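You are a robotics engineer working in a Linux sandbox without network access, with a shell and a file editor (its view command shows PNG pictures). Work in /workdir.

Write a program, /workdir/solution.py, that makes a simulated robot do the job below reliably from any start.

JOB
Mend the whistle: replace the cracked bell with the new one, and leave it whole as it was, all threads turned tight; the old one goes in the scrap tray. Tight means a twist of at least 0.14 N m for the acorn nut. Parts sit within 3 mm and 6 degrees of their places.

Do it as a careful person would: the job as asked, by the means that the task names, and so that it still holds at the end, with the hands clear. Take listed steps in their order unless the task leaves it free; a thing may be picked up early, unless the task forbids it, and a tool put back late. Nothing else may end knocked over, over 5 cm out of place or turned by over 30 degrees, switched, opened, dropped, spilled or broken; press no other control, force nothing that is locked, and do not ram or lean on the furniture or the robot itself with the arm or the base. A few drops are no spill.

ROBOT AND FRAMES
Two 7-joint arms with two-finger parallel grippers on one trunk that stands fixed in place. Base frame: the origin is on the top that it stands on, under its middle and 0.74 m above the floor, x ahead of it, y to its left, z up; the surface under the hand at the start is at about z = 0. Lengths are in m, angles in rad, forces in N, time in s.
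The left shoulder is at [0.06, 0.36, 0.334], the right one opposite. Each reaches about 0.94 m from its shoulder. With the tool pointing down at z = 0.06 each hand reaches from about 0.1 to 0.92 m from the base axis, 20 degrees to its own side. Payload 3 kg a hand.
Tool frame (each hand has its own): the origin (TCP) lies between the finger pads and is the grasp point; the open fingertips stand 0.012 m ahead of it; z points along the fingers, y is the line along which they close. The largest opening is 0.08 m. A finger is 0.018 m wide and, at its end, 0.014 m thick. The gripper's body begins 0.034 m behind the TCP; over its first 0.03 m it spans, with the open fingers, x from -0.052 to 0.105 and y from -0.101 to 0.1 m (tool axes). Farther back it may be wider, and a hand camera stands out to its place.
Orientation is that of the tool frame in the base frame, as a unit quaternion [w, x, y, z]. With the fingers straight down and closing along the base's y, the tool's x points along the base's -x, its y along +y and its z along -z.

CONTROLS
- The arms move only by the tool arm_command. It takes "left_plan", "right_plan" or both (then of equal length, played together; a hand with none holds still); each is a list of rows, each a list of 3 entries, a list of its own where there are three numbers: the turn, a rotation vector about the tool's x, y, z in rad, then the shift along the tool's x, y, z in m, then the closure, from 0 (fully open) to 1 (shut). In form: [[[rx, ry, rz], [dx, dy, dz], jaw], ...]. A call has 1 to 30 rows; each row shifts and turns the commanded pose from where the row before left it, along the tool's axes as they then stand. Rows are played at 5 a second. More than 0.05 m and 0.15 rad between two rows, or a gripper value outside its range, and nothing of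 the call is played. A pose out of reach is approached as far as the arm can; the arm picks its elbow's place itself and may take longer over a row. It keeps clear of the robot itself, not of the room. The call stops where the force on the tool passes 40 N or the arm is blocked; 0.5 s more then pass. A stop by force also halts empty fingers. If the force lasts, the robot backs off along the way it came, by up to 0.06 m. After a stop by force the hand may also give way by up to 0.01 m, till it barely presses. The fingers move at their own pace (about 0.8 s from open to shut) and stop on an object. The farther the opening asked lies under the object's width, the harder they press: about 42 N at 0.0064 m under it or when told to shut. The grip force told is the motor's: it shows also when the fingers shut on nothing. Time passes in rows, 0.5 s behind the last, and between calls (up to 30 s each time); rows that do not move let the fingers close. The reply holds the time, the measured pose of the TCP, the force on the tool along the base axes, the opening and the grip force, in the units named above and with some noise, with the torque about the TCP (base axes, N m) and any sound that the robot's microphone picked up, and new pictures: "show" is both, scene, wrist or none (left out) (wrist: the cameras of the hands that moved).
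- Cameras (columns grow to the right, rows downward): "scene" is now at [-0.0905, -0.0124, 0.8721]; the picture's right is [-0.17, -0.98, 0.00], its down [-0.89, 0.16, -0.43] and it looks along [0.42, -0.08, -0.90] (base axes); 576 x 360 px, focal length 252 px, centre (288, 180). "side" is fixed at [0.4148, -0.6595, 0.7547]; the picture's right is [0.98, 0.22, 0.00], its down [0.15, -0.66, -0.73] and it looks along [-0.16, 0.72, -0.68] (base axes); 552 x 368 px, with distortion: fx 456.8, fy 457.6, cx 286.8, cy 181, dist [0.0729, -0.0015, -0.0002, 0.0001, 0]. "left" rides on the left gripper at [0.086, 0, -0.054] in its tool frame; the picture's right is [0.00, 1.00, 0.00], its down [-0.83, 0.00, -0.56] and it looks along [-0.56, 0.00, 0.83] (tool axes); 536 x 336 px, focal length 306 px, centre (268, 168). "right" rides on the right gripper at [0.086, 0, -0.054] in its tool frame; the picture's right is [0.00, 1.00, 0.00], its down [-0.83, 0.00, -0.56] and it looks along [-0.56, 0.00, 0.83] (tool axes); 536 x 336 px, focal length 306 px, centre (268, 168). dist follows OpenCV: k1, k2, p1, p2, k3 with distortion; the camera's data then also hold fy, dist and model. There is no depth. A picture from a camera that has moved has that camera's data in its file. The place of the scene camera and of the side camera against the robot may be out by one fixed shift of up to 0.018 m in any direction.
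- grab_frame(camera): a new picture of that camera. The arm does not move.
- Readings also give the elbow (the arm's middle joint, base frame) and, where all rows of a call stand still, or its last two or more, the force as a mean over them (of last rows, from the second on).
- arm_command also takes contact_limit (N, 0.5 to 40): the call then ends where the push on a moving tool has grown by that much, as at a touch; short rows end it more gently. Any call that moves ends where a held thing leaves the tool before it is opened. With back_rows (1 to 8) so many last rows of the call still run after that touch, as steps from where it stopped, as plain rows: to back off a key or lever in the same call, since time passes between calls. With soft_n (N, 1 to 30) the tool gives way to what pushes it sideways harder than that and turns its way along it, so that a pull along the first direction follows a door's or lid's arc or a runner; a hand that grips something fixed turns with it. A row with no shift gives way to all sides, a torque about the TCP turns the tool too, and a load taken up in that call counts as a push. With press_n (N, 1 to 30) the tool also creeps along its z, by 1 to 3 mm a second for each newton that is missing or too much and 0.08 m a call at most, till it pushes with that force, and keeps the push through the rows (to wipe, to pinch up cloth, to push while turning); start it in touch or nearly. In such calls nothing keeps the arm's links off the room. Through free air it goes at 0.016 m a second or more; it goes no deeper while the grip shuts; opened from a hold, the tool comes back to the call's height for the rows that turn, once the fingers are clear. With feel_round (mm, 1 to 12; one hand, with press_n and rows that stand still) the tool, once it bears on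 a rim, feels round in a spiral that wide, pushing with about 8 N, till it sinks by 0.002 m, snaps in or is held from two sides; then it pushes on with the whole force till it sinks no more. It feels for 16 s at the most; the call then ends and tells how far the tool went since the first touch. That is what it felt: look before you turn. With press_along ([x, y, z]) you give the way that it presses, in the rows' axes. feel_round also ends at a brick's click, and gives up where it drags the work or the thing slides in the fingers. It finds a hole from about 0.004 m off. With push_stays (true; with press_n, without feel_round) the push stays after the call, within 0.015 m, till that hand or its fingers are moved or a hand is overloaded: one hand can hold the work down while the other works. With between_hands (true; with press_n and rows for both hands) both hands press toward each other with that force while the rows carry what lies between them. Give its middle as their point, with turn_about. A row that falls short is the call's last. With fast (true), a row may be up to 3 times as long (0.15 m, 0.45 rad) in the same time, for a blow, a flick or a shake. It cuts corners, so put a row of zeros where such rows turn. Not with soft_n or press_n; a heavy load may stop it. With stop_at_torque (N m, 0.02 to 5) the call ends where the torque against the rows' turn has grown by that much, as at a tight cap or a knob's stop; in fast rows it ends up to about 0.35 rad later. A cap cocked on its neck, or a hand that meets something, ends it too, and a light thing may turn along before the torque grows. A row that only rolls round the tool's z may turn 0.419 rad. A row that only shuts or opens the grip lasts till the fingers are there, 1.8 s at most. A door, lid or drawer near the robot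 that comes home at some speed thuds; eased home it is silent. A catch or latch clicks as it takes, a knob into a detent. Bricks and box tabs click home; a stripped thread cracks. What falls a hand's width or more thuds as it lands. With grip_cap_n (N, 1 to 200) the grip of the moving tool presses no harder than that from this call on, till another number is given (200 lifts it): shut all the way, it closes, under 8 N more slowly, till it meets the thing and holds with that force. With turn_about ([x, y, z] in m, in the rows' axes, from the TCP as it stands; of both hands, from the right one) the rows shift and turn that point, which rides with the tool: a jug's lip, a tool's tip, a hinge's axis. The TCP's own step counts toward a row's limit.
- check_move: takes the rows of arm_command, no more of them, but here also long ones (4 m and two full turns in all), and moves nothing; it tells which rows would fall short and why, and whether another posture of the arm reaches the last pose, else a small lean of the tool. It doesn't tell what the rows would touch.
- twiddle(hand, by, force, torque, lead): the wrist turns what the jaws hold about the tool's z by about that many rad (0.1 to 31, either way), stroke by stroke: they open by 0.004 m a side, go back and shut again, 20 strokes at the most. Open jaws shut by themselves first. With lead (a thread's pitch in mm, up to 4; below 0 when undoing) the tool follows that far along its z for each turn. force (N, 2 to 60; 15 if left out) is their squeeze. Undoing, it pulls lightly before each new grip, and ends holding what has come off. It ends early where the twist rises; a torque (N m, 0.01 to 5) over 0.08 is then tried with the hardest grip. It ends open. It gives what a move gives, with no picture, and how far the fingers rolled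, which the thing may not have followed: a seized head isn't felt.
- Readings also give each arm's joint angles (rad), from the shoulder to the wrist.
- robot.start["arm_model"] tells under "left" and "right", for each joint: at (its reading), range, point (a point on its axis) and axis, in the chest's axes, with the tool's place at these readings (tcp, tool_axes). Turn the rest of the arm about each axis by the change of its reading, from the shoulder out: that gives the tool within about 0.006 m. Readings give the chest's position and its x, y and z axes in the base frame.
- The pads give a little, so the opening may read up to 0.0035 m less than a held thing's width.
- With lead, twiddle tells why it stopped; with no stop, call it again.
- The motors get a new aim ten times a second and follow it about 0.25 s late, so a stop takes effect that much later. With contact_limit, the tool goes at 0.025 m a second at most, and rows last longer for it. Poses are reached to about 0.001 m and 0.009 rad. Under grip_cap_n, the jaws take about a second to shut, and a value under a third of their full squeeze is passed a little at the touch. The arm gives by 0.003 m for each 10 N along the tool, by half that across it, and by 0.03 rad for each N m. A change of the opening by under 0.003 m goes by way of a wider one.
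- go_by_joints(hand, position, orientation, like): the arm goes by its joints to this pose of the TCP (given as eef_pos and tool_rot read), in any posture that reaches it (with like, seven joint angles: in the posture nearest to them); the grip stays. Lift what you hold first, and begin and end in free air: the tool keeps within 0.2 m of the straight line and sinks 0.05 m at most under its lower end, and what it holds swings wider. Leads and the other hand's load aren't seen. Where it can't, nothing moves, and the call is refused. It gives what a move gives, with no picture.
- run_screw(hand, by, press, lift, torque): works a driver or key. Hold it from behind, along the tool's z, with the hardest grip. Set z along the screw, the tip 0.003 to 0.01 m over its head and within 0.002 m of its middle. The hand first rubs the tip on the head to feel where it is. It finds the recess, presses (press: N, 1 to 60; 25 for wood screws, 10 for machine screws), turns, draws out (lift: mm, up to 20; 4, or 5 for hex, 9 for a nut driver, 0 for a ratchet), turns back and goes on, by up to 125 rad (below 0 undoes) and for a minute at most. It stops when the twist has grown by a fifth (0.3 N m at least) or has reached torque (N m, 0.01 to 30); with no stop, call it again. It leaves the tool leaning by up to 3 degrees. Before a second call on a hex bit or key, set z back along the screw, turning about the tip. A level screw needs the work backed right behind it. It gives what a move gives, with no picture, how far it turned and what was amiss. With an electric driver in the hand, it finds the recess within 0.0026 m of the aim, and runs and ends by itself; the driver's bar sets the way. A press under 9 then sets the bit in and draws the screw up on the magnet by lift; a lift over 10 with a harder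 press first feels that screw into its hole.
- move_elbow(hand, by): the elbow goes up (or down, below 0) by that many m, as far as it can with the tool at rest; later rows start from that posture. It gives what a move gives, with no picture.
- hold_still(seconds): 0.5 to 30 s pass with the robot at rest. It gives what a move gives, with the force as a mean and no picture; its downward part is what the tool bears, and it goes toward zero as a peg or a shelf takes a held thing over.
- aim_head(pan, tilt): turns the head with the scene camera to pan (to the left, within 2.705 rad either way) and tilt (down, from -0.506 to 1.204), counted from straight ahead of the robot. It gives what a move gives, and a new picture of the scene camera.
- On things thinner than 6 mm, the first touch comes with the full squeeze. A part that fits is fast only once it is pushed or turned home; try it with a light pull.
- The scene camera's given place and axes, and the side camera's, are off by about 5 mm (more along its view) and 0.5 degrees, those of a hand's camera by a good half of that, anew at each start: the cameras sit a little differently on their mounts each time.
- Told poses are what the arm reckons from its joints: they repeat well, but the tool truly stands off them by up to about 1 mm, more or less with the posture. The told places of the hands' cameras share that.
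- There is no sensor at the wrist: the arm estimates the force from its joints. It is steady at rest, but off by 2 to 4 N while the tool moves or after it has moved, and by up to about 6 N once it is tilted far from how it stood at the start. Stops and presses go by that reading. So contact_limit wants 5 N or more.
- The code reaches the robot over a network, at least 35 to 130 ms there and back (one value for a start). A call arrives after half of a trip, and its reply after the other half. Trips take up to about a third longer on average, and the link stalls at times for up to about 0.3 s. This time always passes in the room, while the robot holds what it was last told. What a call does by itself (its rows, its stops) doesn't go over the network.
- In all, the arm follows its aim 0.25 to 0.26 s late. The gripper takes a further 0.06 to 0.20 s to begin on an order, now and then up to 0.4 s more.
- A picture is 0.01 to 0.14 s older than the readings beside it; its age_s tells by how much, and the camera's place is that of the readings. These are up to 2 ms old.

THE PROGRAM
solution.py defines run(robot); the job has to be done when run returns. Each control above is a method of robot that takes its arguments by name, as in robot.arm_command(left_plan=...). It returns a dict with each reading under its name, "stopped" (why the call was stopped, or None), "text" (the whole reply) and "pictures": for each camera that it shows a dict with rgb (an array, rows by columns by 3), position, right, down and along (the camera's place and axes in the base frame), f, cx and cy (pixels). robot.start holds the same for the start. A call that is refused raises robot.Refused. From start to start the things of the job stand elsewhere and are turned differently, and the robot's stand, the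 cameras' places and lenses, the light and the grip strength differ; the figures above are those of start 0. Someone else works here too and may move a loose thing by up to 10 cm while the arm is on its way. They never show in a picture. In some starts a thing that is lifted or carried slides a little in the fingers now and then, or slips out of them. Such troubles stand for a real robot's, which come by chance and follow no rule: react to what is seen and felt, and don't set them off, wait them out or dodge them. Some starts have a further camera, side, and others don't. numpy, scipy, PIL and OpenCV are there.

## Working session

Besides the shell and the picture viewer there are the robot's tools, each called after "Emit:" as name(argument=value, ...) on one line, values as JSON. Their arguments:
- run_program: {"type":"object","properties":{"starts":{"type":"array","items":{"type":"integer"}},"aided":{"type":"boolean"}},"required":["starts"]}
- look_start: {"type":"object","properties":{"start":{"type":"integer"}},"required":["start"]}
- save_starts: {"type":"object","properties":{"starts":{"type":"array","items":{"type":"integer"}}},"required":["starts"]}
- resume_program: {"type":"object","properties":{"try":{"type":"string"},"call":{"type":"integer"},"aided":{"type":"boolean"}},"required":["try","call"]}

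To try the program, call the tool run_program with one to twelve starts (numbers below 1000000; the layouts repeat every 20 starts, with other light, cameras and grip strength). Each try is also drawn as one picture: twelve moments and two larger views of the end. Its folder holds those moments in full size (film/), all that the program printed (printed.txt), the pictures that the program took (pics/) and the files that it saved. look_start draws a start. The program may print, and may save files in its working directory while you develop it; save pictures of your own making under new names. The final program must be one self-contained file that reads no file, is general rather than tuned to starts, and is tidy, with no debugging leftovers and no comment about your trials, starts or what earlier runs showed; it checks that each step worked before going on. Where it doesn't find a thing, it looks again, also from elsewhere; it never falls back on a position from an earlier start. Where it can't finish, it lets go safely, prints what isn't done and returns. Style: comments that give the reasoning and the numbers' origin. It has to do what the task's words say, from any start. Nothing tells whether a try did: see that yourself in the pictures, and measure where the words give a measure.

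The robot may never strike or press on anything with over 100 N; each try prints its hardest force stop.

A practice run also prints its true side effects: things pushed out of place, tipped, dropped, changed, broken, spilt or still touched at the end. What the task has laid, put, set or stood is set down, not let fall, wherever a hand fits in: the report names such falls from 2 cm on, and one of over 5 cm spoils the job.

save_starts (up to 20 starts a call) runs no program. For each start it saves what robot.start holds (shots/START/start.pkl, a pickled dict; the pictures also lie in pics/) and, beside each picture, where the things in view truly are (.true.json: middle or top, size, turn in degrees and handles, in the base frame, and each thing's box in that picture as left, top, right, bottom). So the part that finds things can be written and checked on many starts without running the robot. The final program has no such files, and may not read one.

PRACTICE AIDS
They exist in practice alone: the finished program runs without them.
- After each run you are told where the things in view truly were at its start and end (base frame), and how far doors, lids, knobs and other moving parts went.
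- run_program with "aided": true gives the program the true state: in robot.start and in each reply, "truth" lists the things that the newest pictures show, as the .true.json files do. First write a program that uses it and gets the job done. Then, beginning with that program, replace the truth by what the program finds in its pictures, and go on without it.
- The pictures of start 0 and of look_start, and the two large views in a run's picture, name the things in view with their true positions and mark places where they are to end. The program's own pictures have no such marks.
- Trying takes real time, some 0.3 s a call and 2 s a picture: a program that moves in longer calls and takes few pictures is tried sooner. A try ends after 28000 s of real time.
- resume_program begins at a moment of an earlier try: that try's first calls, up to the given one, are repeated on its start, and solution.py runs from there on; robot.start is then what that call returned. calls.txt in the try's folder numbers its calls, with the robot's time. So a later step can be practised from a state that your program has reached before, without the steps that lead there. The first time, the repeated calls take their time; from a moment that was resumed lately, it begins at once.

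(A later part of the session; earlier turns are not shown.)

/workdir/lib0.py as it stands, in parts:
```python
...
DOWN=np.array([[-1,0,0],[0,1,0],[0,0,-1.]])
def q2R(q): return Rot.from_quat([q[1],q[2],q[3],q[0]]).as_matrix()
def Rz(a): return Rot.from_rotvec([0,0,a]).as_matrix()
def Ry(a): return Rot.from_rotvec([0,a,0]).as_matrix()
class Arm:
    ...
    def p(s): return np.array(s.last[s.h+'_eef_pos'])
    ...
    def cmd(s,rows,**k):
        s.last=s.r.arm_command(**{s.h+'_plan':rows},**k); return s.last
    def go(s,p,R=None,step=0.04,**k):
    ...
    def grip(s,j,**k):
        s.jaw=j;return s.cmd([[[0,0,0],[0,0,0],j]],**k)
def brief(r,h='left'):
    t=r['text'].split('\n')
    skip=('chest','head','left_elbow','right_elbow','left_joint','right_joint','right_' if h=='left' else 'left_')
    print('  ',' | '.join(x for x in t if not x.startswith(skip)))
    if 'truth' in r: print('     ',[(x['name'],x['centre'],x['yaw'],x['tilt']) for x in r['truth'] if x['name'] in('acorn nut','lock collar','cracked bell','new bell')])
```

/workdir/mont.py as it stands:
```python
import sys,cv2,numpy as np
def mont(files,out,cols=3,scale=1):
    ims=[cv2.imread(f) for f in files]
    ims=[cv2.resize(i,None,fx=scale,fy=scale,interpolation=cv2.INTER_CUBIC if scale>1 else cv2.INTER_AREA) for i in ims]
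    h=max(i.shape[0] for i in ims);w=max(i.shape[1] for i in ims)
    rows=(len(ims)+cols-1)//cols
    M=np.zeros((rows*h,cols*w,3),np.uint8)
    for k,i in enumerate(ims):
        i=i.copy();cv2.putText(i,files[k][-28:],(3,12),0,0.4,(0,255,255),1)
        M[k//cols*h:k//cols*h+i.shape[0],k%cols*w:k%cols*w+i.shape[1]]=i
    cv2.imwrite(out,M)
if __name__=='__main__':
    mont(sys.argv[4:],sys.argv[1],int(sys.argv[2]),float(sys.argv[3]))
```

Emit:
resume_program(try="003_start0", call=19, aided=true)

```text
start 0: the program ran to its end; ended at 259 s after 32 calls; force stops 0; side effects: none; picture: runs/004_start0/film.png
truly, at the start (base frame, m): new bell middle [0.321, 0.167, 0.036], turned 61.0 degrees; lock collar middle [0.36, 0.02, 0.147], turned -90.0 degrees; acorn nut middle [0.36, 0.02, 0.167], turned -90.0 degrees; cracked bell middle [0.36, 0.02, 0.116], turned -90.0 degrees; scrap tray top [0.35, -0.13, 0.013], turned 90.0 degrees; leaflet middle [0.584, -0.082, 0.133], turned -88.0 degrees; whistle body middle [0.36, 0.019, 0.085], turned -90.0 degrees; whistle board middle [0.35, 0.02, 0.005], turned -90.0 degrees
truly, at the end (base frame, m): new bell middle [0.321, 0.167, 0.036], turned 61.0 degrees; lock collar middle [0.406, 0.252, 0.014], turned 79.0 degrees; acorn nut middle [0.401, 0.139, 0.024], turned -103.0 degrees; cracked bell middle [0.35, -0.132, 0.04], turned -90.0 degrees; scrap tray top [0.35, -0.13, 0.013], turned 90.0 degrees; whistle body middle [0.36, 0.019, 0.085], turned -90.0 degrees; whistle board middle [0.35, 0.02, 0.005], turned -90.0 degrees; scrap tray middle [0.35, -0.13, 0.023], turned -90.0 degrees; leaflet middle [0.584, -0.082, 0.133], turned -88.0 degrees
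e tool's z of: [5.236, -1.047]
      [('new bell', [0.321, 0.167, 0.036], 61.0, 0), ('lock collar', [0.406, 0.252, 0.014], 79.0, 180), ('acorn nut', [0.401, 0.139, 0.024], -103.0, 0), ('cracked bell', [0.36, 0.019, 0.116], -90.0, 1)]
go [0.36  0.02  0.215] -> [0.3595 0.0181 0.2155] None
   t: 245.3 | left_eef_pos: [0.3595, 0.0181, 0.2155] | left_tool_rot: [0.002, 0.0, 1.0, 0.001] | left_force: [-0.7, -0.2, -1.8] | left_moment: [0.1, 0.02, -0.09] | left_grip_width: 0.0418 | left_finger_force: 41.8 | left joints allow a turn about the tool's z of: [4.363, -1.222]
      [('new bell', [0.321, 0.167, 0.036], 61.0, 0), ('lock collar', [0.406, 0.252, 0.014], 79.0, 180), ('acorn nut', [0.401, 0.139, 0.024], -103.0, 0), ('cracked bell', [0.359, 0.017, 0.201], -90.0, 0)]
go [0.36 0.02 0.25] -> [0.3601 0.0199 0.2501] None
go [ 0.35 -0.13  0.25] -> [ 0.35   -0.131   0.2505] None
go [ 0.35  -0.13   0.065] -> [ 0.3491 -0.1292  0.0648] None
go [ 0.35  -0.13   0.045] -> [ 0.35   -0.1302  0.0546] stopped in row 1 (left hand): the force on the tool changed by as much as was asked; the commanded pose now lies on the row's line, as far along as the tool got
   t: 252.0 | left_eef_pos: [0.35, -0.1302, 0.0546] | left_tool_rot: [0.0, -0.001, 1.0, 0.002] | left_force: [-0.5, 0.1, -0.8] | left_moment: [0.01, -0.05, 0.0] | left_grip_width: 0.0418 | left_finger_force: 42.3 | left joints allow a turn about the tool's z of: [5.411, -1.571] | stopped in row 1 (left hand): the force on the tool changed by as much as was asked; the commanded pose now lies on the row's line, as far along as the tool got
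      [('new bell', [0.321, 0.167, 0.036], 61.0, 0), ('lock collar', [0.406, 0.252, 0.014], 79.0, 180), ('acorn nut', [0.401, 0.139, 0.024], -103.0, 0), ('cracked bell', [0.35, -0.132, 0.04], -90.0, 0)]
go [ 0.35 -0.13  0.22] -> [ 0.3502 -0.1289  0.2201] None
   t: 255.5 | left_eef_pos: [0.3502, -0.1289, 0.2201] | left_tool_rot: [-0.001, 0.003, 1.0, -0.004] | left_force: [-1.1, 0.9, -0.4] | left_moment: [-0.09, -0.09, -0.16] | left_grip_width: 0.0797 | left_finger_force: 0.0 | left joints allow a turn about the tool's z of: [5.236, -0.873]
      [('new bell', [0.321, 0.167, 0.036], 61.0, 0), ('lock collar', [0.406, 0.252, 0.014], 79.0, 180), ('acorn nut', [0.401, 0.139, 0.024], -103.0, 0), ('cracked bell', [0.35, -0.132, 0.04], -90.0, 0)]
go [0.36 0.02 0.22] -> [0.3602 0.0205 0.2204] None
go [0.36 0.02 0.17] -> [0.3602 0.0194 0.1699] None
go [0.36 0.02 0.25] -> [0.3594 0.0201 0.2507] None
```

```bash
cd /workdir; D=$(ls -d runs/* | tail -1); echo $D; cat $D/printed.txt | sed 's/left_//g' | grep -v ^go | cut -c1-260; ls $D/pics | grep left.png | tr '\n' ' '
```

```text
runs/004_start0
   t: 208.4 | eef_pos: [0.4005, 0.1402, 0.0226] | tool_rot: [-0.002, 0.003, 1.0, 0.003] | force: [-0.3, -0.5, -0.8] | moment: [0.11, -0.15, 0.03] | grip_width: 0.0207 | finger_force: 42.0 | left joints allow a turn about the tool's z of: [5.061, -2.269] | stop
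      [('new bell', [0.321, 0.167, 0.036], 61.0, 0), ('lock collar', [0.36, 0.02, 0.148], -90.0, 0), ('acorn nut', [0.401, 0.139, 0.024], -103.0, 0), ('cracked bell', [0.36, 0.02, 0.116], -90.0, 0)]
   t: 211.4 | eef_pos: [0.4002, 0.1396, 0.0712] | tool_rot: [-0.002, -0.002, 1.0, -0.002] | force: [-0.4, 1.1, -0.3] | moment: [-0.07, -0.01, -0.04] | grip_width: 0.0558 | finger_force: 0.0 | left joints allow a turn about the tool's z of: [5.061, -2.269]
      [('new bell', [0.321, 0.167, 0.036], 61.0, 0), ('lock collar', [0.36, 0.02, 0.148], -90.0, 0), ('acorn nut', [0.401, 0.139, 0.024], -103.0, 0), ('cracked bell', [0.36, 0.02, 0.116], -90.0, 0)]
   t: 217.1 | eef_pos: [0.36, 0.0208, 0.1558] | tool_rot: [-0.001, 0.001, 1.0, -0.001] | force: [-0.8, 4.8, 1.3] | mean force: [-0.88, 3.13, 1.0] | moment: [0.04, -0.15, 0.1] | grip_width: 0.023 | finger_force: 42.3 | left joints allow a turn about the tool's 
      [('new bell', [0.321, 0.167, 0.036], 61.0, 0), ('lock collar', [0.36, 0.02, 0.148], -90.0, 0), ('acorn nut', [0.401, 0.139, 0.024], -103.0, 0), ('cracked bell', [0.36, 0.02, 0.116], -90.0, 0)]
   t: 219.1 | eef_pos: [0.3593, 0.0191, 0.1907] | tool_rot: [-0.001, 0.002, 1.0, -0.002] | force: [-0.2, -0.7, -1.2] | moment: [0.16, -0.03, -0.19] | grip_width: 0.023 | finger_force: 41.7 | left joints allow a turn about the tool's z of: [4.363, -1.222]
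      [('new bell', [0.321, 0.167, 0.036], 61.0, 0), ('lock collar', [0.359, 0.018, 0.182], -90.0, 0), ('acorn nut', [0.401, 0.139, 0.024], -103.0, 0), ('cracked bell', [0.36, 0.02, 0.116], -90.0, 0)]
   t: 231.4 | eef_pos: [0.4005, 0.2198, 0.0449] | tool_rot: [0.003, -0.002, 1.0, 0.002] | force: [0.4, -0.1, -0.9] | moment: [0.05, -0.04, 0.07] | grip_width: 0.0 | finger_force: 31.1 | left joints allow a turn about the tool's z of: [4.887, -2.618] | stopped 
      [('new bell', [0.321, 0.167, 0.036], 61.0, 0), ('lock collar', [0.406, 0.236, 0.021], 1.0, 90), ('acorn nut', [0.401, 0.139, 0.024], -103.0, 0), ('cracked bell', [0.36, 0.02, 0.116], -90.0, 0)]
   t: 233.4 | eef_pos: [0.3996, 0.2199, 0.0718] | tool_rot: [0.003, 0.003, 1.0, -0.001] | force: [-0.2, 0.1, -0.7] | moment: [0.08, -0.14, -0.22] | grip_width: 0.0563 | finger_force: 0.0 | left joints allow a turn about the tool's z of: [4.887, -1.745]
      [('new bell', [0.321, 0.167, 0.036], 61.0, 0), ('lock collar', [0.406, 0.252, 0.014], 79.0, 180), ('acorn nut', [0.401, 0.139, 0.024], -103.0, 0), ('cracked bell', [0.36, 0.02, 0.116], -90.0, 0)]
   t: 241.3 | eef_pos: [0.36, 0.0209, 0.1308] | tool_rot: [0.0, 0.0, 1.0, -0.002] | force: [-1.0, 3.5, 1.0] | mean force: [-0.79, 2.42, 0.56] | moment: [0.07, -0.18, -0.05] | grip_width: 0.0418 | finger_force: 41.6 | left joints allow a turn about the tool's z
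      [('new bell', [0.321, 0.167, 0.036], 61.0, 0), ('lock collar', [0.406, 0.252, 0.014], 79.0, 180), ('acorn nut', [0.401, 0.139, 0.024], -103.0, 0), ('cracked bell', [0.36, 0.019, 0.116], -90.0, 1)]
   t: 245.3 | eef_pos: [0.3595, 0.0181, 0.2155] | tool_rot: [0.002, 0.0, 1.0, 0.001] | force: [-0.7, -0.2, -1.8] | moment: [0.1, 0.02, -0.09] | grip_width: 0.0418 | finger_force: 41.8 | left joints allow a turn about the tool's z of: [4.363, -1.222]
      [('new bell', [0.321, 0.167, 0.036], 61.0, 0), ('lock collar', [0.406, 0.252, 0.014], 79.0, 180), ('acorn nut', [0.401, 0.139, 0.024], -103.0, 0), ('cracked bell', [0.359, 0.017, 0.201], -90.0, 0)]
   t: 252.0 | eef_pos: [0.35, -0.1302, 0.0546] | tool_rot: [0.0, -0.001, 1.0, 0.002] | force: [-0.5, 0.1, -0.8] | moment: [0.01, -0.05, 0.0] | grip_width: 0.0418 | finger_force: 42.3 | left joints allow a turn about the tool's z of: [5.411, -1.571] | stopped i
      [('new bell', [0.321, 0.167, 0.036], 61.0, 0), ('lock collar', [0.406, 0.252, 0.014], 79.0, 180), ('acorn nut', [0.401, 0.139, 0.024], -103.0, 0), ('cracked bell', [0.35, -0.132, 0.04], -90.0, 0)]
   t: 255.5 | eef_pos: [0.3502, -0.1289, 0.2201] | tool_rot: [-0.001, 0.003, 1.0, -0.004] | force: [-1.1, 0.9, -0.4] | moment: [-0.09, -0.09, -0.16] | grip_width: 0.0797 | finger_force: 0.0 | left joints allow a turn about the tool's z of: [5.236, -0.873]
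      [('new bell', [0.321, 0.167, 0.036], 61.0, 0), ('lock collar', [0.406, 0.252, 0.014], 79.0, 180), ('acorn nut', [0.401, 0.139, 0.024], -103.0, 0), ('cracked bell', [0.35, -0.132, 0.04], -90.0, 0)]
027_left.png 033_left.png 036_left.png 038_left.png 039_left.png 046_left.png 049_left.png 051_left.png 052_left.png 054_left.png 059_left.png 060_left.png 061_left.png 
```

```bash
cd /workdir; D=runs/004_start0; cat $D/printed.txt | sed 's/left_//g' | grep -E '^go|231.4' | sed -n 8,16p | cut -c1-520; sed -n 28,38p $D/calls.txt; python3 mont.py /tmp/a.png 3 1.1 $D/pics/{033,038,039,046,049,052,059,060,061}_left.png
```

```text
go [0.36  0.02  0.156] -> [0.3602 0.0199 0.1559] None
go [0.36 0.02 0.19] -> [0.3593 0.0191 0.1907] None
go [0.36 0.02 0.22] -> [0.36   0.0194 0.22  ] None
go [0.4  0.22 0.22] -> [0.3997 0.2202 0.2198] stopped in row 6 (left hand): the held thing left the tool; the commanded pose is now the measured one
go [0.4   0.22  0.032] -> [0.3998 0.22   0.2194] stopped in row 1 (left hand): the held thing left the tool; the commanded pose is now the measured one
go [0.4   0.22  0.017] -> [0.4005 0.2198 0.0449] stopped in row 6 (left hand): the force on the tool changed by as much as was asked; the commanded pose now lies on the row's line, as far along as the tool got
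   t: 231.4 | eef_pos: [0.4005, 0.2198, 0.0449] | tool_rot: [0.003, -0.002, 1.0, 0.002] | force: [0.4, -0.1, -0.9] | moment: [0.05, -0.04, 0.07] | grip_width: 0.0 | finger_force: 31.1 | left joints allow a turn about the tool's z of: [4.887, -2.618] | stopped in row 6 (left hand): the force on the tool changed by as much as was asked; the commanded pose now lies on the row's line, as far along as the tool got
go [0.4   0.22  0.072] -> [0.3996 0.2199 0.0718] None
go [0.4  0.22 0.22] -> [0.4006 0.2194 0.2199] None
28 215.9 s arm_command
29 217.1 s arm_command
30 219.1 s arm_command
31 220.0 s arm_command
32 222.7 s arm_command
33 223.4 s arm_command
34 231.4 s arm_command
35 232.6 s arm_command
36 233.4 s arm_command
37 234.8 s arm_command
38 235.9 s arm_command
```

View /tmp/a.png

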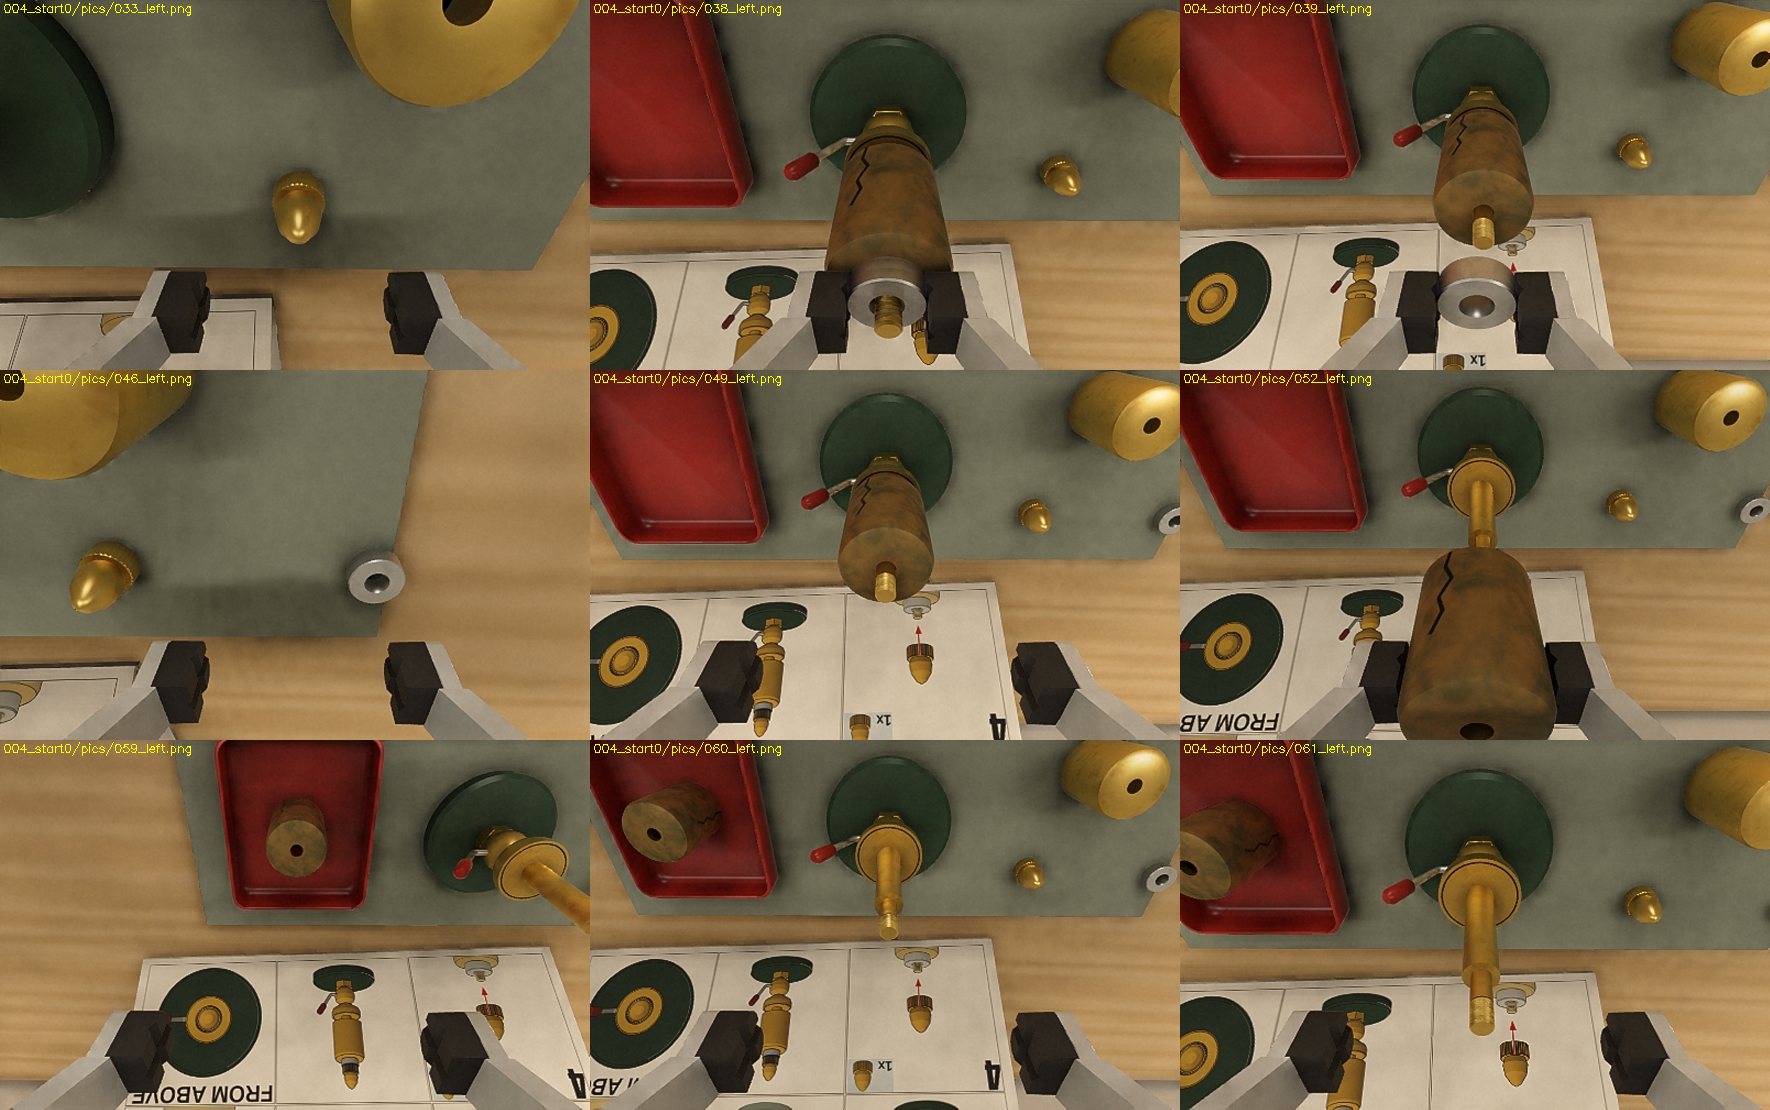

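```bash
cd /workdir; cat lib0.py > solution.py; cat >> solution.py <<'E'
def run(robot):
    a=Arm(robot,'left');a.jaw=1
    b=Arm(robot,'right')
    a.go([0.36,0.02,0.22],DOWN,show='wrist')
    # right camera looks at the left fingers from the side
    R=Rz(1.57)@Ry(-0.9)@DOWN
    b.go([0.36,-0.25,0.30],R)
    b.go([0.36,-0.09,0.17],R,show='wrist')
    for i in range(3):
        r=robot.hold_still(seconds=2);brief(r);robot.grab_frame(camera='left')
    b.go([0.36,-0.25,0.30],R)
    for i in range(4):
        brief(a.go([0.40,0.22,0.22],DOWN,show='wrist'))
        brief(a.go([0.36,0.10,0.22],DOWN,show='wrist'))
        if a.last['left_grip_width']<0.01: break
E
```

```text
(no output)
```

Emit:
resume_program(try="004_start0", call=30, aided=true)

```text
start 0: the program ran to its end; ended at 251 s after 18 calls; force stops 0; side effects: wh collar is still touched; picture: runs/005_start0/film.png
truly, at the start (base frame, m): new bell middle [0.321, 0.167, 0.036], turned 61.0 degrees; lock collar middle [0.36, 0.02, 0.147], turned -90.0 degrees; acorn nut middle [0.36, 0.02, 0.167], turned -90.0 degrees; cracked bell middle [0.36, 0.02, 0.116], turned -90.0 degrees; scrap tray top [0.35, -0.13, 0.013], turned 90.0 degrees; leaflet middle [0.584, -0.082, 0.133], turned -88.0 degrees; whistle body middle [0.36, 0.019, 0.085], turned -90.0 degrees; whistle board middle [0.35, 0.02, 0.005], turned -90.0 degrees
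truly, at the end (base frame, m): new bell middle [0.321, 0.167, 0.036], turned 61.0 degrees; lock collar middle [0.36, 0.099, 0.211], turned -73.0 degrees; acorn nut middle [0.401, 0.139, 0.024], turned -103.0 degrees; cracked bell middle [0.36, 0.02, 0.116], turned -90.0 degrees; scrap tray top [0.35, -0.13, 0.013], turned 90.0 degrees; whistle body middle [0.36, 0.019, 0.085], turned -90.0 degrees; whistle board middle [0.35, 0.02, 0.005], turned -90.0 degrees; scrap tray middle [0.35, -0.13, 0.023], turned -90.0 degrees; leaflet middle [0.584, -0.082, 0.133], turned -88.0 degrees
3, 0.0] | left_moment: [-0.1, -0.08, -0.12] | left_grip_width: 0.0224 | left_finger_force: 42.2 | left joints allow a turn about the tool's z of: [5.061, -2.094]
      [('new bell', [0.321, 0.167, 0.036], 61.0, 0), ('lock collar', [0.36, 0.098, 0.211], -73.0, 0), ('acorn nut', [0.401, 0.139, 0.024], -103.0, 0), ('cracked bell', [0.36, 0.02, 0.116], -90.0, 0)]
go [0.4  0.22 0.22] -> [0.3998 0.2194 0.2204] None
   t: 244.5 | left_eef_pos: [0.3998, 0.2194, 0.2204] | left_tool_rot: [-0.003, 0.002, 1.0, -0.001] | left_force: [-1.1, 0.5, -1.0] | left_moment: [-0.02, -0.14, -0.08] | left_grip_width: 0.0224 | left_finger_force: 41.9 | left joints allow a turn about the tool's z of: [4.712, -2.443]
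      [('new bell', [0.321, 0.167, 0.036], 61.0, 0), ('lock collar', [0.4, 0.219, 0.212], -74.0, 0), ('acorn nut', [0.401, 0.139, 0.024], -103.0, 0), ('cracked bell', [0.36, 0.02, 0.116], -90.0, 0)]
go [0.36 0.1  0.22] -> [0.3598 0.1009 0.219 ] None
   t: 246.6 | left_eef_pos: [0.3598, 0.1009, 0.219] | left_tool_rot: [0.002, -0.001, 1.0, 0.001] | left_force: [-1.0, 0.3, -1.4] | left_moment: [0.09, -0.17, -0.04] | left_grip_width: 0.0224 | left_finger_force: 42.6 | left joints allow a turn about the tool's z of: [5.061, -2.094]
      [('new bell', [0.321, 0.167, 0.036], 61.0, 0), ('lock collar', [0.36, 0.1, 0.21], -73.0, 0), ('acorn nut', [0.401, 0.139, 0.024], -103.0, 0), ('cracked bell', [0.36, 0.02, 0.116], -90.0, 0)]
go [0.4  0.22 0.22] -> [0.4007 0.2194 0.2198] None
   t: 248.8 | left_eef_pos: [0.4007, 0.2194, 0.2198] | left_tool_rot: [-0.003, 0.002, 1.0, -0.001] | left_force: [-1.1, -0.5, 0.5] | left_moment: [0.19, -0.09, -0.03] | left_grip_width: 0.0224 | left_finger_force: 42.2 | left joints allow a turn about the tool's z of: [4.712, -2.443]
      [('new bell', [0.321, 0.167, 0.036], 61.0, 0), ('lock collar', [0.401, 0.219, 0.211], -74.0, 0), ('acorn nut', [0.401, 0.139, 0.024], -103.0, 0), ('cracked bell', [0.36, 0.02, 0.116], -90.0, 0)]
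go [0.36 0.1  0.22] -> [0.3601 0.1003 0.2199] None
   t: 250.9 | left_eef_pos: [0.3601, 0.1003, 0.2199] | left_tool_rot: [0.003, 0.0, 1.0, -0.001] | left_force: [-1.7, 1.8, -2.1] | left_moment: [-0.07, -0.12, -0.08] | left_grip_width: 0.0224 | left_finger_force: 42.4 | left joints allow a turn about the tool's z of: [4.538, -2.094]
      [('new bell', [0.321, 0.167, 0.036], 61.0, 0), ('lock collar', [0.36, 0.099, 0.211], -73.0, 0), ('acorn nut', [0.401, 0.139, 0.024], -103.0, 0), ('cracked bell', [0.36, 0.02, 0.116], -90.0, 0)]
```

```bash
cd /workdir; D=$(ls -d runs/* | tail -1); echo $D; ls $D/pics | grep png | tr '\n' ' '; cat $D/printed.txt | sed 's/left_//g' | grep -E "^go|lock collar" | sed "s/.*\('lock collar'[^)]*\)).*/\1/" | cut -c1-160
```

```text
runs/005_start0
041_left.png 042_left.png 044_right.png 047_left.png 049_left.png 051_left.png 053_left.png 055_left.png 056_left.png 057_left.png 058_left.png 059_left.png 060_left.png 061_left.png go [0.36 0.02 0.22] -> [0.3604 0.0196 0.2196] None
go [ 0.36 -0.25  0.3 ] -> [ 0.3594 -0.2496  0.2999] None
go [ 0.36 -0.09  0.17] -> [ 0.3601 -0.0912  0.168 ] None
'lock collar', [0.36, 0.019, 0.211], -73.0, 0
'lock collar', [0.36, 0.019, 0.211], -73.0, 0
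'lock collar', [0.36, 0.019, 0.211], -73.0, 0
go [ 0.36 -0.25  0.3 ] -> [ 0.3594 -0.2508  0.2998] None
go [0.4  0.22 0.22] -> [0.3997 0.2198 0.2198] None
'lock collar', [0.4, 0.219, 0.211], -74.0, 0
go [0.36 0.1  0.22] -> [0.3609 0.0998 0.22  ] None
'lock collar', [0.361, 0.099, 0.212], -73.0, 0
go [0.4  0.22 0.22] -> [0.3994 0.2209 0.2203] None
'lock collar', [0.4, 0.22, 0.212], -73.0, 0
go [0.36 0.1  0.22] -> [0.3605 0.0991 0.2199] None
'lock collar', [0.36, 0.098, 0.211], -73.0, 0
go [0.4  0.22 0.22] -> [0.3998 0.2194 0.2204] None
'lock collar', [0.4, 0.219, 0.212], -74.0, 0
go [0.36 0.1  0.22] -> [0.3598 0.1009 0.219 ] None
'lock collar', [0.36, 0.1, 0.21], -73.0, 0
go [0.4  0.22 0.22] -> [0.4007 0.2194 0.2198] None
'lock collar', [0.401, 0.219, 0.211], -74.0, 0
go [0.36 0.1  0.22] -> [0.3601 0.1003 0.2199] None
'lock collar', [0.36, 0.099, 0.211], -73.0, 0
```

```bash
cd /workdir; cat > crop.py <<'E'
import sys,cv2,numpy as np
# crop.py out scale cols x0 y0 x1 y1 files...
out,sc,cols=sys.argv[1],float(sys.argv[2]),int(sys.argv[3]);x0,y0,x1,y1=map(int,sys.argv[4:8])
ims=[cv2.resize(cv2.imread(f)[y0:y1,x0:x1],None,fx=sc,fy=sc,interpolation=cv2.INTER_CUBIC) for f in sys.argv[8:]]
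for i,f in zip(ims,sys.argv[8:]): cv2.putText(i,f[-22:],(3,12),0,0.4,(0,255,255),1)
while len(ims)%cols: ims.append(ims[0]*0)
cv2.imwrite(out,np.vstack([np.hstack(ims[i:i+cols]) for i in range(0,len(ims),cols)]))
E
D=runs/005_start0/pics; python3 crop.py /tmp/a.png 2.6 2 150 170 390 336 runs/004_start0/pics/039_left.png $D/041_left.png $D/044_right.png $D/061_left.png; python3 mont.py /tmp/b.png 1 1.3 $D/044_right.png
```

```text
(no output)
```

View /tmp/a.png

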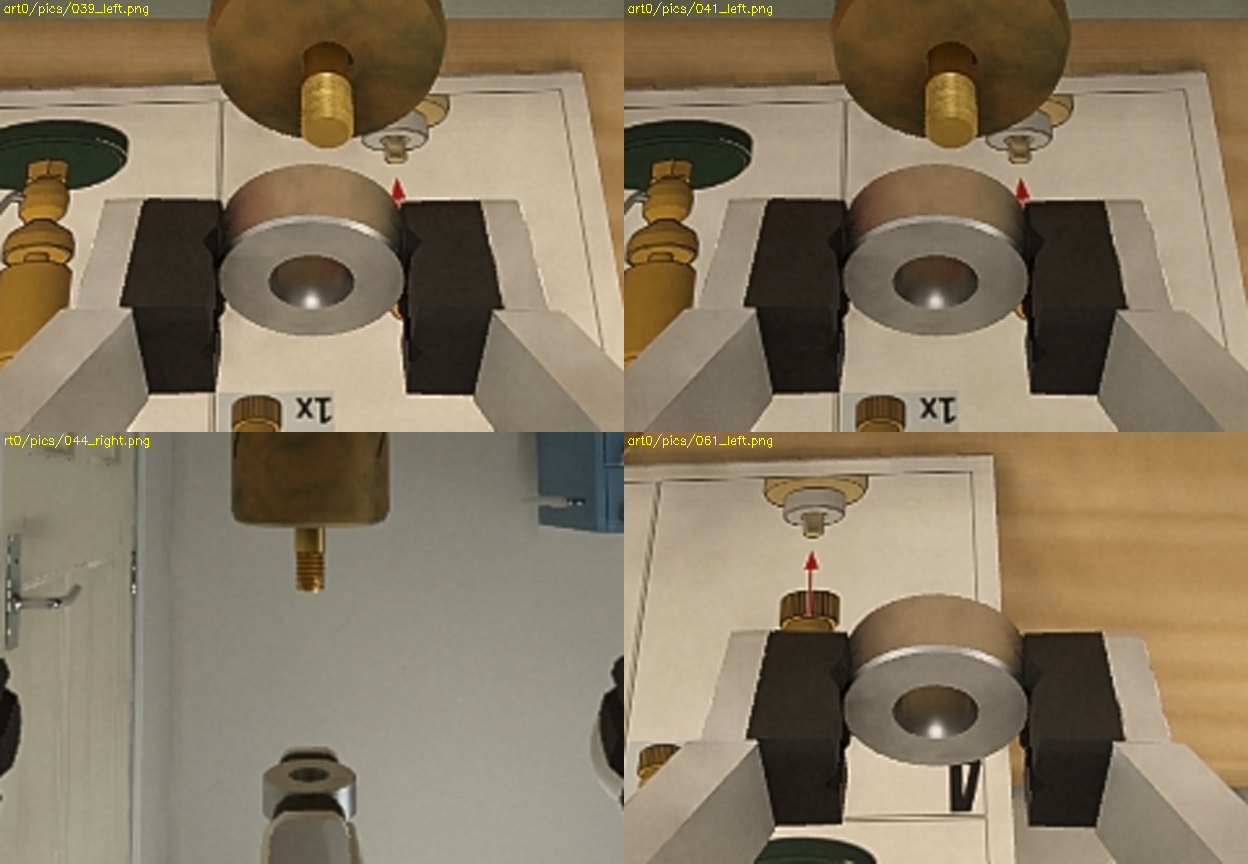

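View /tmp/b.png

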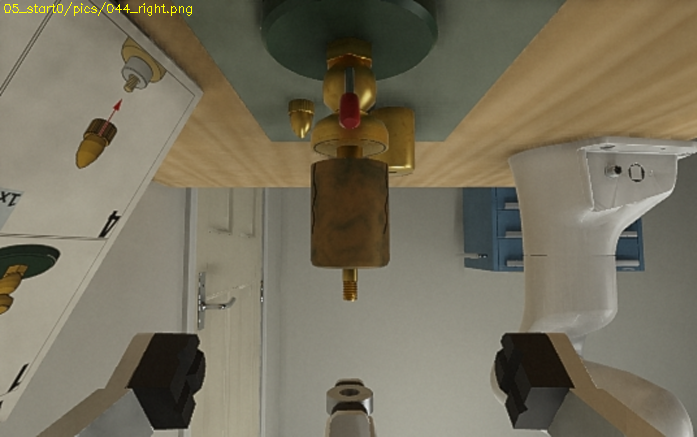

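```bash
cd /workdir; tail -1 runs/004_start0/calls.txt; cat > lib1.py <<'E'
import re
def brief(r,h='left',names=('acorn nut','lock collar','cracked bell','new bell')):
    t=r['text'].split('\n')
    skip=('chest','head','left_elbow','right_elbow','left_joint','right_joint','left joints','right joints','right_' if h=='left' else 'left_')
    print('  ',' | '.join(x for x in t if not x.startswith(skip)).replace(h+'_',''))
    if 'truth' in r: print('     ',[(x['name'][:4],x['centre'],x['yaw'],x['tilt']) for x in r['truth'] if x['name'] in names])
def true(r,n): return np.array([x['centre'] for x in r['truth'] if x['name']==n][0])
E
cat lib0.py lib1.py > solution.py; cat >> solution.py <<'E'
def run(robot):
    a=Arm(robot,'left');a.jaw=0
    Z=[[0,0,0],[0,0,0],1]
    def pick(n,z,dx=0):
        c=true(a.last,n)
        a.go([c[0]+dx,c[1],0.24],DOWN)
        a.go([c[0]+dx,c[1],z+0.06],DOWN,show='wrist')
        a.go([c[0]+dx,c[1],z],DOWN)
        brief(a.grip(1,show='wrist'),names=[n])
        brief(a.go([c[0],c[1],z+0.03],DOWN,show='wrist'),names=[n])
        a.go([c[0],c[1],0.24],DOWN)
    a.go([0.36,0.1,0.25],DOWN,show='wrist')
    pick('new bell',0.045,0.002)
    brief(a.go([0.36,0.0205,0.215],DOWN,show='wrist'),names=['new bell'])
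    a.go([0.3615,0.022,0.14],DOWN,show='wrist')
    brief(a.go([0.3615,0.022,0.118],DOWN,contact_limit=6,show='wrist'),names=['new bell'])
    if a.p[2]>0.128:
        brief(a.cmd([Z]*5,press_n=6,feel_round=4,show='wrist'),names=['new bell'])
    a.grip(0);a.go(a.p+[0,0,0.11],show='wrist')
    pick('lock collar',0.0225,0.002)
    a.go([0.36,0.0205,0.22],DOWN)
    brief(a.go([0.362,0.022,0.18],DOWN,show='wrist'),names=['lock collar'])
    brief(a.go([0.362,0.022,0.15],DOWN,contact_limit=6,show='wrist'),names=['lock collar'])
    if a.p[2]>0.16:
        brief(a.cmd([Z]*5,press_n=6,feel_round=4,show='wrist'),names=['lock collar'])
    a.grip(0.3);a.go(a.p+[0,0,0.07],show='wrist')
    pick('acorn nut',0.0225,0.002)
    a.go([0.36,0.0205,0.22],DOWN)
    brief(a.go([0.36,0.0205,0.18],DOWN,show='wrist'),names=['acorn nut'])
    brief(a.go([0.36,0.0205,0.16],DOWN,contact_limit=5,show='wrist'),names=['acorn nut'])
    for i in range(3):
        a.last=robot.twiddle(hand='left',by=6.28 if i==0 else 31,force=20,torque=0.25,lead=1.25)
        brief(a.last,names=['acorn nut'])
        robot.grab_frame(camera='left')
    a.jaw=0.3
    a.go(a.p+[0,0,0.07],show='wrist')
E
```

```text
51 259.1 s arm_command
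```

Emit:
resume_program(try="004_start0", call=51, aided=true)

```text
start 0: the program ran to its end; ended at 442 s after 39 calls; force stops 2, the hardest at 42 N; side effects: none; picture: runs/006_start0/film.png
truly, at the start (base frame, m): new bell middle [0.321, 0.167, 0.036], turned 61.0 degrees; lock collar middle [0.36, 0.02, 0.147], turned -90.0 degrees; acorn nut middle [0.36, 0.02, 0.167], turned -90.0 degrees; cracked bell middle [0.36, 0.02, 0.116], turned -90.0 degrees; scrap tray top [0.35, -0.13, 0.013], turned 90.0 degrees; leaflet middle [0.584, -0.082, 0.133], turned -88.0 degrees; whistle body middle [0.36, 0.019, 0.085], turned -90.0 degrees; whistle board middle [0.35, 0.02, 0.005], turned -90.0 degrees
truly, at the end (base frame, m): new bell middle [0.359, 0.019, 0.116], turned 59.0 degrees; lock collar middle [0.359, 0.019, 0.147], turned -93.0 degrees; acorn nut middle [0.359, 0.019, 0.167], turned -66.0 degrees; cracked bell middle [0.348, -0.133, 0.04], turned -89.0 degrees; scrap tray top [0.35, -0.13, 0.013], turned 90.0 degrees; whistle body middle [0.359, 0.018, 0.085], turned -91.0 degrees; whistle board middle [0.35, 0.02, 0.005], turned -90.0 degrees; scrap tray middle [0.35, -0.13, 0.023], turned -90.0 degrees; leaflet middle [0.584, -0.082, 0.133], turned -88.0 degrees
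25] -> [0.4006 0.139  0.0532] None
   t: 291.4 | eef_pos: [0.4006, 0.139, 0.0532] | tool_rot: [0.001, 0.001, 1.0, 0.001] | force: [0.5, 0.9, -0.6] | moment: [0.06, 0.1, -0.18] | grip_width: 0.0209 | finger_force: 42.2 | stops so far: 2, the hardest at 42 N
      [('acor', [0.398, 0.138, 0.056], -103.0, 0)]
go [0.401 0.139 0.24 ] -> [0.4012 0.1395 0.2403] None
go [0.36   0.0205 0.22  ] -> [0.3606 0.0212 0.2199] None
go [0.36   0.0205 0.18  ] -> [0.3596 0.0209 0.18  ] None
   t: 296.0 | eef_pos: [0.3596, 0.0209, 0.18] | tool_rot: [-0.003, -0.004, 1.0, 0.0] | force: [-2.4, -1.0, -0.8] | moment: [0.18, -0.24, 0.04] | grip_width: 0.0209 | finger_force: 41.5 | stops so far: 2, the hardest at 42 N
      [('acor', [0.357, 0.02, 0.183], -102.0, 0)]
go [0.36   0.0205 0.16  ] -> [0.3607 0.0208 0.1717] stopped in row 1 (left hand): the force on the tool changed by as much as was asked; the commanded pose now lies on the row's line, as far along as the tool got
   t: 297.2 | eef_pos: [0.3607, 0.0208, 0.1717] | tool_rot: [0.001, 0.0, 1.0, 0.0] | force: [2.5, 0.5, -2.1] | moment: [0.09, -0.18, 0.03] | grip_width: 0.0209 | finger_force: 41.3 | stops so far: 2, the hardest at 42 N | stopped in row 1 (left hand): the force on the tool changed by as much as was asked; the commanded pose now lies on the row's line, as far along as the tool got
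      [('acor', [0.358, 0.019, 0.175], -103.0, 1)]
   t: 316.3 | eef_pos: [0.3588, 0.0204, 0.1703] | tool_rot: [-0.001, 1.0, 0.0, 0.003] | force: [-1.7, -1.2, -1.9] | mean force: [-1.13, -1.0, -1.98] | moment: [0.31, -0.16, 0.02] | grip_width: 0.0332 | finger_force: 0.1 | stops so far: 2, the hardest at 42 N | fingers rolled: 6.283 | strokes: 3
      [('acor', [0.359, 0.019, 0.173], -102.0, 0)]
   t: 378.2 | eef_pos: [0.3589, 0.0202, 0.1666] | tool_rot: [-0.006, 0.906, -0.424, 0.001] | force: [-2.2, 0.0, 0.4] | mean force: [-2.06, -0.01, 0.44] | moment: [0.07, -0.31, -0.06] | grip_width: 0.0332 | finger_force: 0.0 | stops so far: 2, the hardest at 42 N | fingers rolled: 16.581 | strokes: 6
      [('acor', [0.359, 0.019, 0.17], 28.0, 0)]
   t: 440.1 | eef_pos: [0.3598, 0.0195, 0.1632] | tool_rot: [0.0, 0.904, -0.427, 0.005] | force: [-0.9, -1.1, -0.2] | mean force: [-1.23, -0.75, 0.01] | moment: [0.19, -0.18, -0.08] | grip_width: 0.0342 | finger_force: 0.1 | stops so far: 2, the hardest at 42 N | fingers rolled: 15.708 | strokes: 6
      [('acor', [0.359, 0.019, 0.167], -66.0, 0)]
go [0.3598 0.0195 0.2332] -> [0.3593 0.0189 0.2338] None
```

```bash
cd /workdir; D=$(ls -d runs/* | tail -1); echo $D; ls $D/pics | grep png | tr '\n' ' '; cat $D/printed.txt | grep -v ^go | cut -c1-560
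```

```text
runs/006_start0
067_left.png 069_left.png 072_left.png 073_left.png 075_left.png 076_left.png 077_left.png 079_left.png 082_left.png 084_left.png 085_left.png 088_left.png 089_left.png 092_left.png 094_left.png 096_left.png 097_left.png 100_left.png 101_left.png 105_left.png 108_left.png 111_left.png 112_left.png    t: 257.6 | eef_pos: [0.3231, 0.1678, 0.0446] | tool_rot: [0.002, 0.002, 1.0, -0.001] | force: [-0.6, 1.9, 0.0] | mean force: [-1.28, 1.8, 0.28] | moment: [-0.18, -0.08, -0.04] | grip_width: 0.0418 | finger_force: 42.0 | stops so far: 1, the hardest at 42 N
      [('new ', [0.321, 0.167, 0.036], 61.0, 0)]
   t: 258.5 | eef_pos: [0.3203, 0.1674, 0.0748] | tool_rot: [0.002, -0.004, 1.0, -0.001] | force: [-1.7, -0.2, -3.2] | moment: [0.1, -0.2, -0.13] | grip_width: 0.0418 | finger_force: 41.9 | stops so far: 1, the hardest at 42 N
      [('new ', [0.318, 0.166, 0.067], 62.0, 0)]
   t: 261.6 | eef_pos: [0.3601, 0.02, 0.2154] | tool_rot: [0.0, 0.001, 1.0, 0.001] | force: [-1.4, -1.0, -1.8] | moment: [0.16, -0.14, 0.06] | grip_width: 0.0418 | finger_force: 42.2 | stops so far: 1, the hardest at 42 N
      [('new ', [0.357, 0.019, 0.208], 61.0, 0)]
   t: 264.2 | eef_pos: [0.362, 0.0215, 0.1261] | tool_rot: [0.001, 0.0, 1.0, -0.002] | force: [1.3, -3.1, -1.8] | moment: [0.01, -0.09, -0.1] | grip_width: 0.0418 | finger_force: 42.4 | stops so far: 1, the hardest at 42 N | stopped in row 1 (left hand): the force on the tool changed by as much as was asked; the commanded pose now lies on the row's line, as far along as the tool got
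      [('new ', [0.359, 0.02, 0.118], 62.0, 0)]
   t: 273.8 | eef_pos: [0.402, 0.2183, 0.0218] | tool_rot: [-0.002, -0.003, 1.0, 0.002] | force: [-1.1, -1.2, 0.0] | mean force: [-0.85, -0.88, -0.23] | moment: [0.22, -0.06, -0.02] | grip_width: 0.023 | finger_force: 41.6 | stops so far: 2, the hardest at 42 N
      [('lock', [0.4, 0.217, 0.014], -90.0, 1)]
   t: 274.6 | eef_pos: [0.3996, 0.2177, 0.0525] | tool_rot: [-0.001, 0.0, 1.0, -0.002] | force: [-1.0, -1.4, -0.8] | moment: [0.19, -0.14, -0.17] | grip_width: 0.023 | finger_force: 41.5 | stops so far: 2, the hardest at 42 N
      [('lock', [0.398, 0.216, 0.045], -90.0, 1)]
   t: 279.7 | eef_pos: [0.3615, 0.0214, 0.1808] | tool_rot: [0.0, 0.0, 1.0, 0.001] | force: [-1.7, 0.6, 0.1] | moment: [0.01, -0.1, -0.03] | grip_width: 0.023 | finger_force: 42.0 | stops so far: 2, the hardest at 42 N
      [('lock', [0.36, 0.02, 0.173], -90.0, 1)]
   t: 281.8 | eef_pos: [0.3619, 0.0213, 0.1549] | tool_rot: [0.001, 0.001, 1.0, 0.0] | force: [-2.9, -0.1, -0.3] | moment: [0.06, -0.26, -0.07] | grip_width: 0.023 | finger_force: 41.8 | stops so far: 2, the hardest at 42 N | stopped in row 1 (left hand): the force on the tool changed by as much as was asked; the commanded pose now lies on the row's line, as far along as the tool got
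      [('lock', [0.36, 0.02, 0.147], -90.0, 1)]
   t: 290.6 | eef_pos: [0.403, 0.1384, 0.0217] | tool_rot: [-0.001, -0.003, 1.0, 0.002] | force: [-0.6, -0.6, -0.7] | mean force: [-0.69, -0.79, -0.75] | moment: [0.18, -0.01, -0.01] | grip_width: 0.0209 | finger_force: 41.6 | stops so far: 2, the hardest at 42 N
      [('acor', [0.401, 0.137, 0.024], -102.0, 0)]
   t: 291.4 | eef_pos: [0.4006, 0.139, 0.0532] | tool_rot: [0.001, 0.001, 1.0, 0.001] | force: [0.5, 0.9, -0.6] | moment: [0.06, 0.1, -0.18] | grip_width: 0.0209 | finger_force: 42.2 | stops so far: 2, the hardest at 42 N
      [('acor', [0.398, 0.138, 0.056], -103.0, 0)]
   t: 296.0 | eef_pos: [0.3596, 0.0209, 0.18] | tool_rot: [-0.003, -0.004, 1.0, 0.0] | force: [-2.4, -1.0, -0.8] | moment: [0.18, -0.24, 0.04] | grip_width: 0.0209 | finger_force: 41.5 | stops so far: 2, the hardest at 42 N
      [('acor', [0.357, 0.02, 0.183], -102.0, 0)]
   t: 297.2 | eef_pos: [0.3607, 0.0208, 0.1717] | tool_rot: [0.001, 0.0, 1.0, 0.0] | force: [2.5, 0.5, -2.1] | moment: [0.09, -0.18, 0.03] | grip_width: 0.0209 | finger_force: 41.3 | stops so far: 2, the hardest at 42 N | stopped in row 1 (left hand): the force on the tool changed by as much as was asked; the commanded pose now lies on the row's line, as far along as the tool got
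      [('acor', [0.358, 0.019, 0.175], -103.0, 1)]
   t: 316.3 | eef_pos: [0.3588, 0.0204, 0.1703] | tool_rot: [-0.001, 1.0, 0.0, 0.003] | force: [-1.7, -1.2, -1.9] | mean force: [-1.13, -1.0, -1.98] | moment: [0.31, -0.16, 0.02] | grip_width: 0.0332 | finger_force: 0.1 | stops so far: 2, the hardest at 42 N | fingers rolled: 6.283 | strokes: 3
      [('acor', [0.359, 0.019, 0.173], -102.0, 0)]
   t: 378.2 | eef_pos: [0.3589, 0.0202, 0.1666] | tool_rot: [-0.006, 0.906, -0.424, 0.001] | force: [-2.2, 0.0, 0.4] | mean force: [-2.06, -0.01, 0.44] | moment: [0.07, -0.31, -0.06] | grip_width: 0.0332 | finger_force: 0.0 | stops so far: 2, the hardest at 42 N | fingers rolled: 16.581 | strokes: 6
      [('acor', [0.359, 0.019, 0.17], 28.0, 0)]
   t: 440.1 | eef_pos: [0.3598, 0.0195, 0.1632] | tool_rot: [0.0, 0.904, -0.427, 0.005] | force: [-0.9, -1.1, -0.2] | mean force: [-1.23, -0.75, 0.01] | moment: [0.19, -0.18, -0.08] | grip_width: 0.0342 | finger_force: 0.1 | stops so far: 2, the hardest at 42 N | fingers rolled: 15.708 | strokes: 6
      [('acor', [0.359, 0.019, 0.167], -66.0, 0)]
```

```bash
cd /workdir; cat lib0.py lib1.py > solution.py; cat >> solution.py <<'E'
def run(robot):
    np.set_printoptions(precision=2,suppress=True,linewidth=200)
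    a=Arm(robot,'left')
    c=a.p.copy();Rc=a.R.copy()
    def rel(d,n=1,still=0):
        nonlocal c
        d=np.array(d,float)
        a.cmd([[[0,0,0],(Rc.T@d/n).tolist(),0]]*n+[[[0,0,0],[0,0,0],0]]*still);c=c+d
        print(d*1e3,'err',(a.p-c)*1e3,np.degrees(Rot.from_matrix(a.R@Rc.T).as_rotvec()),a.last['left_force'],a.last['t'])
    rel([-0.14,-0.2,0],6)
    for i in range(3): rel([0,0,0])
    rel([0,0,-0.08],2)
    for i in range(2): rel([0,0,0])
    for i in range(4): rel([0.0004,0,0],1,1)
    for i in range(4): rel([-0.0004,0,0],1,1)
    for i in range(4): rel([0,0.0004,0],1,1)
    for i in range(3): rel([0,0,-0.01],2,1)
    rel([0,0,0.1],3)
    def chk(h,p,R):
        p0=np.array(a.last[h+'_eef_pos']);R0=q2R(a.last[h+'_tool_rot'])
        hi=np.array([p[0],p[1],0.3])
        rows=[[Rot.from_matrix(R0.T@R).as_rotvec().tolist(),(R0.T@(hi-p0)).tolist(),0],[[0,0,0],(R.T@(np.array(p)-hi)).tolist(),0]]
        return robot.check_move(**{h+'_plan':rows})['text']
    for h in('left','right'):
        print(h)
        for x in (0.1,0.15,0.2,0.3,0.45):
            print(x,' '.join(('ok ' if chk(h,[x,y,0.02],DOWN).startswith('every') else '-- ') for y in (-0.3,-0.2,-0.1,0,0.1,0.15,0.2,0.25,0.3,0.35,0.4)))
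    print(chk('left',[0.15,0.25,0.02],DOWN))
    print(chk('left',[0.1,0.0,0.02],DOWN))
    print(chk('right',[0.45,0.4,0.02],DOWN))
E
```

```text
(no output)
```

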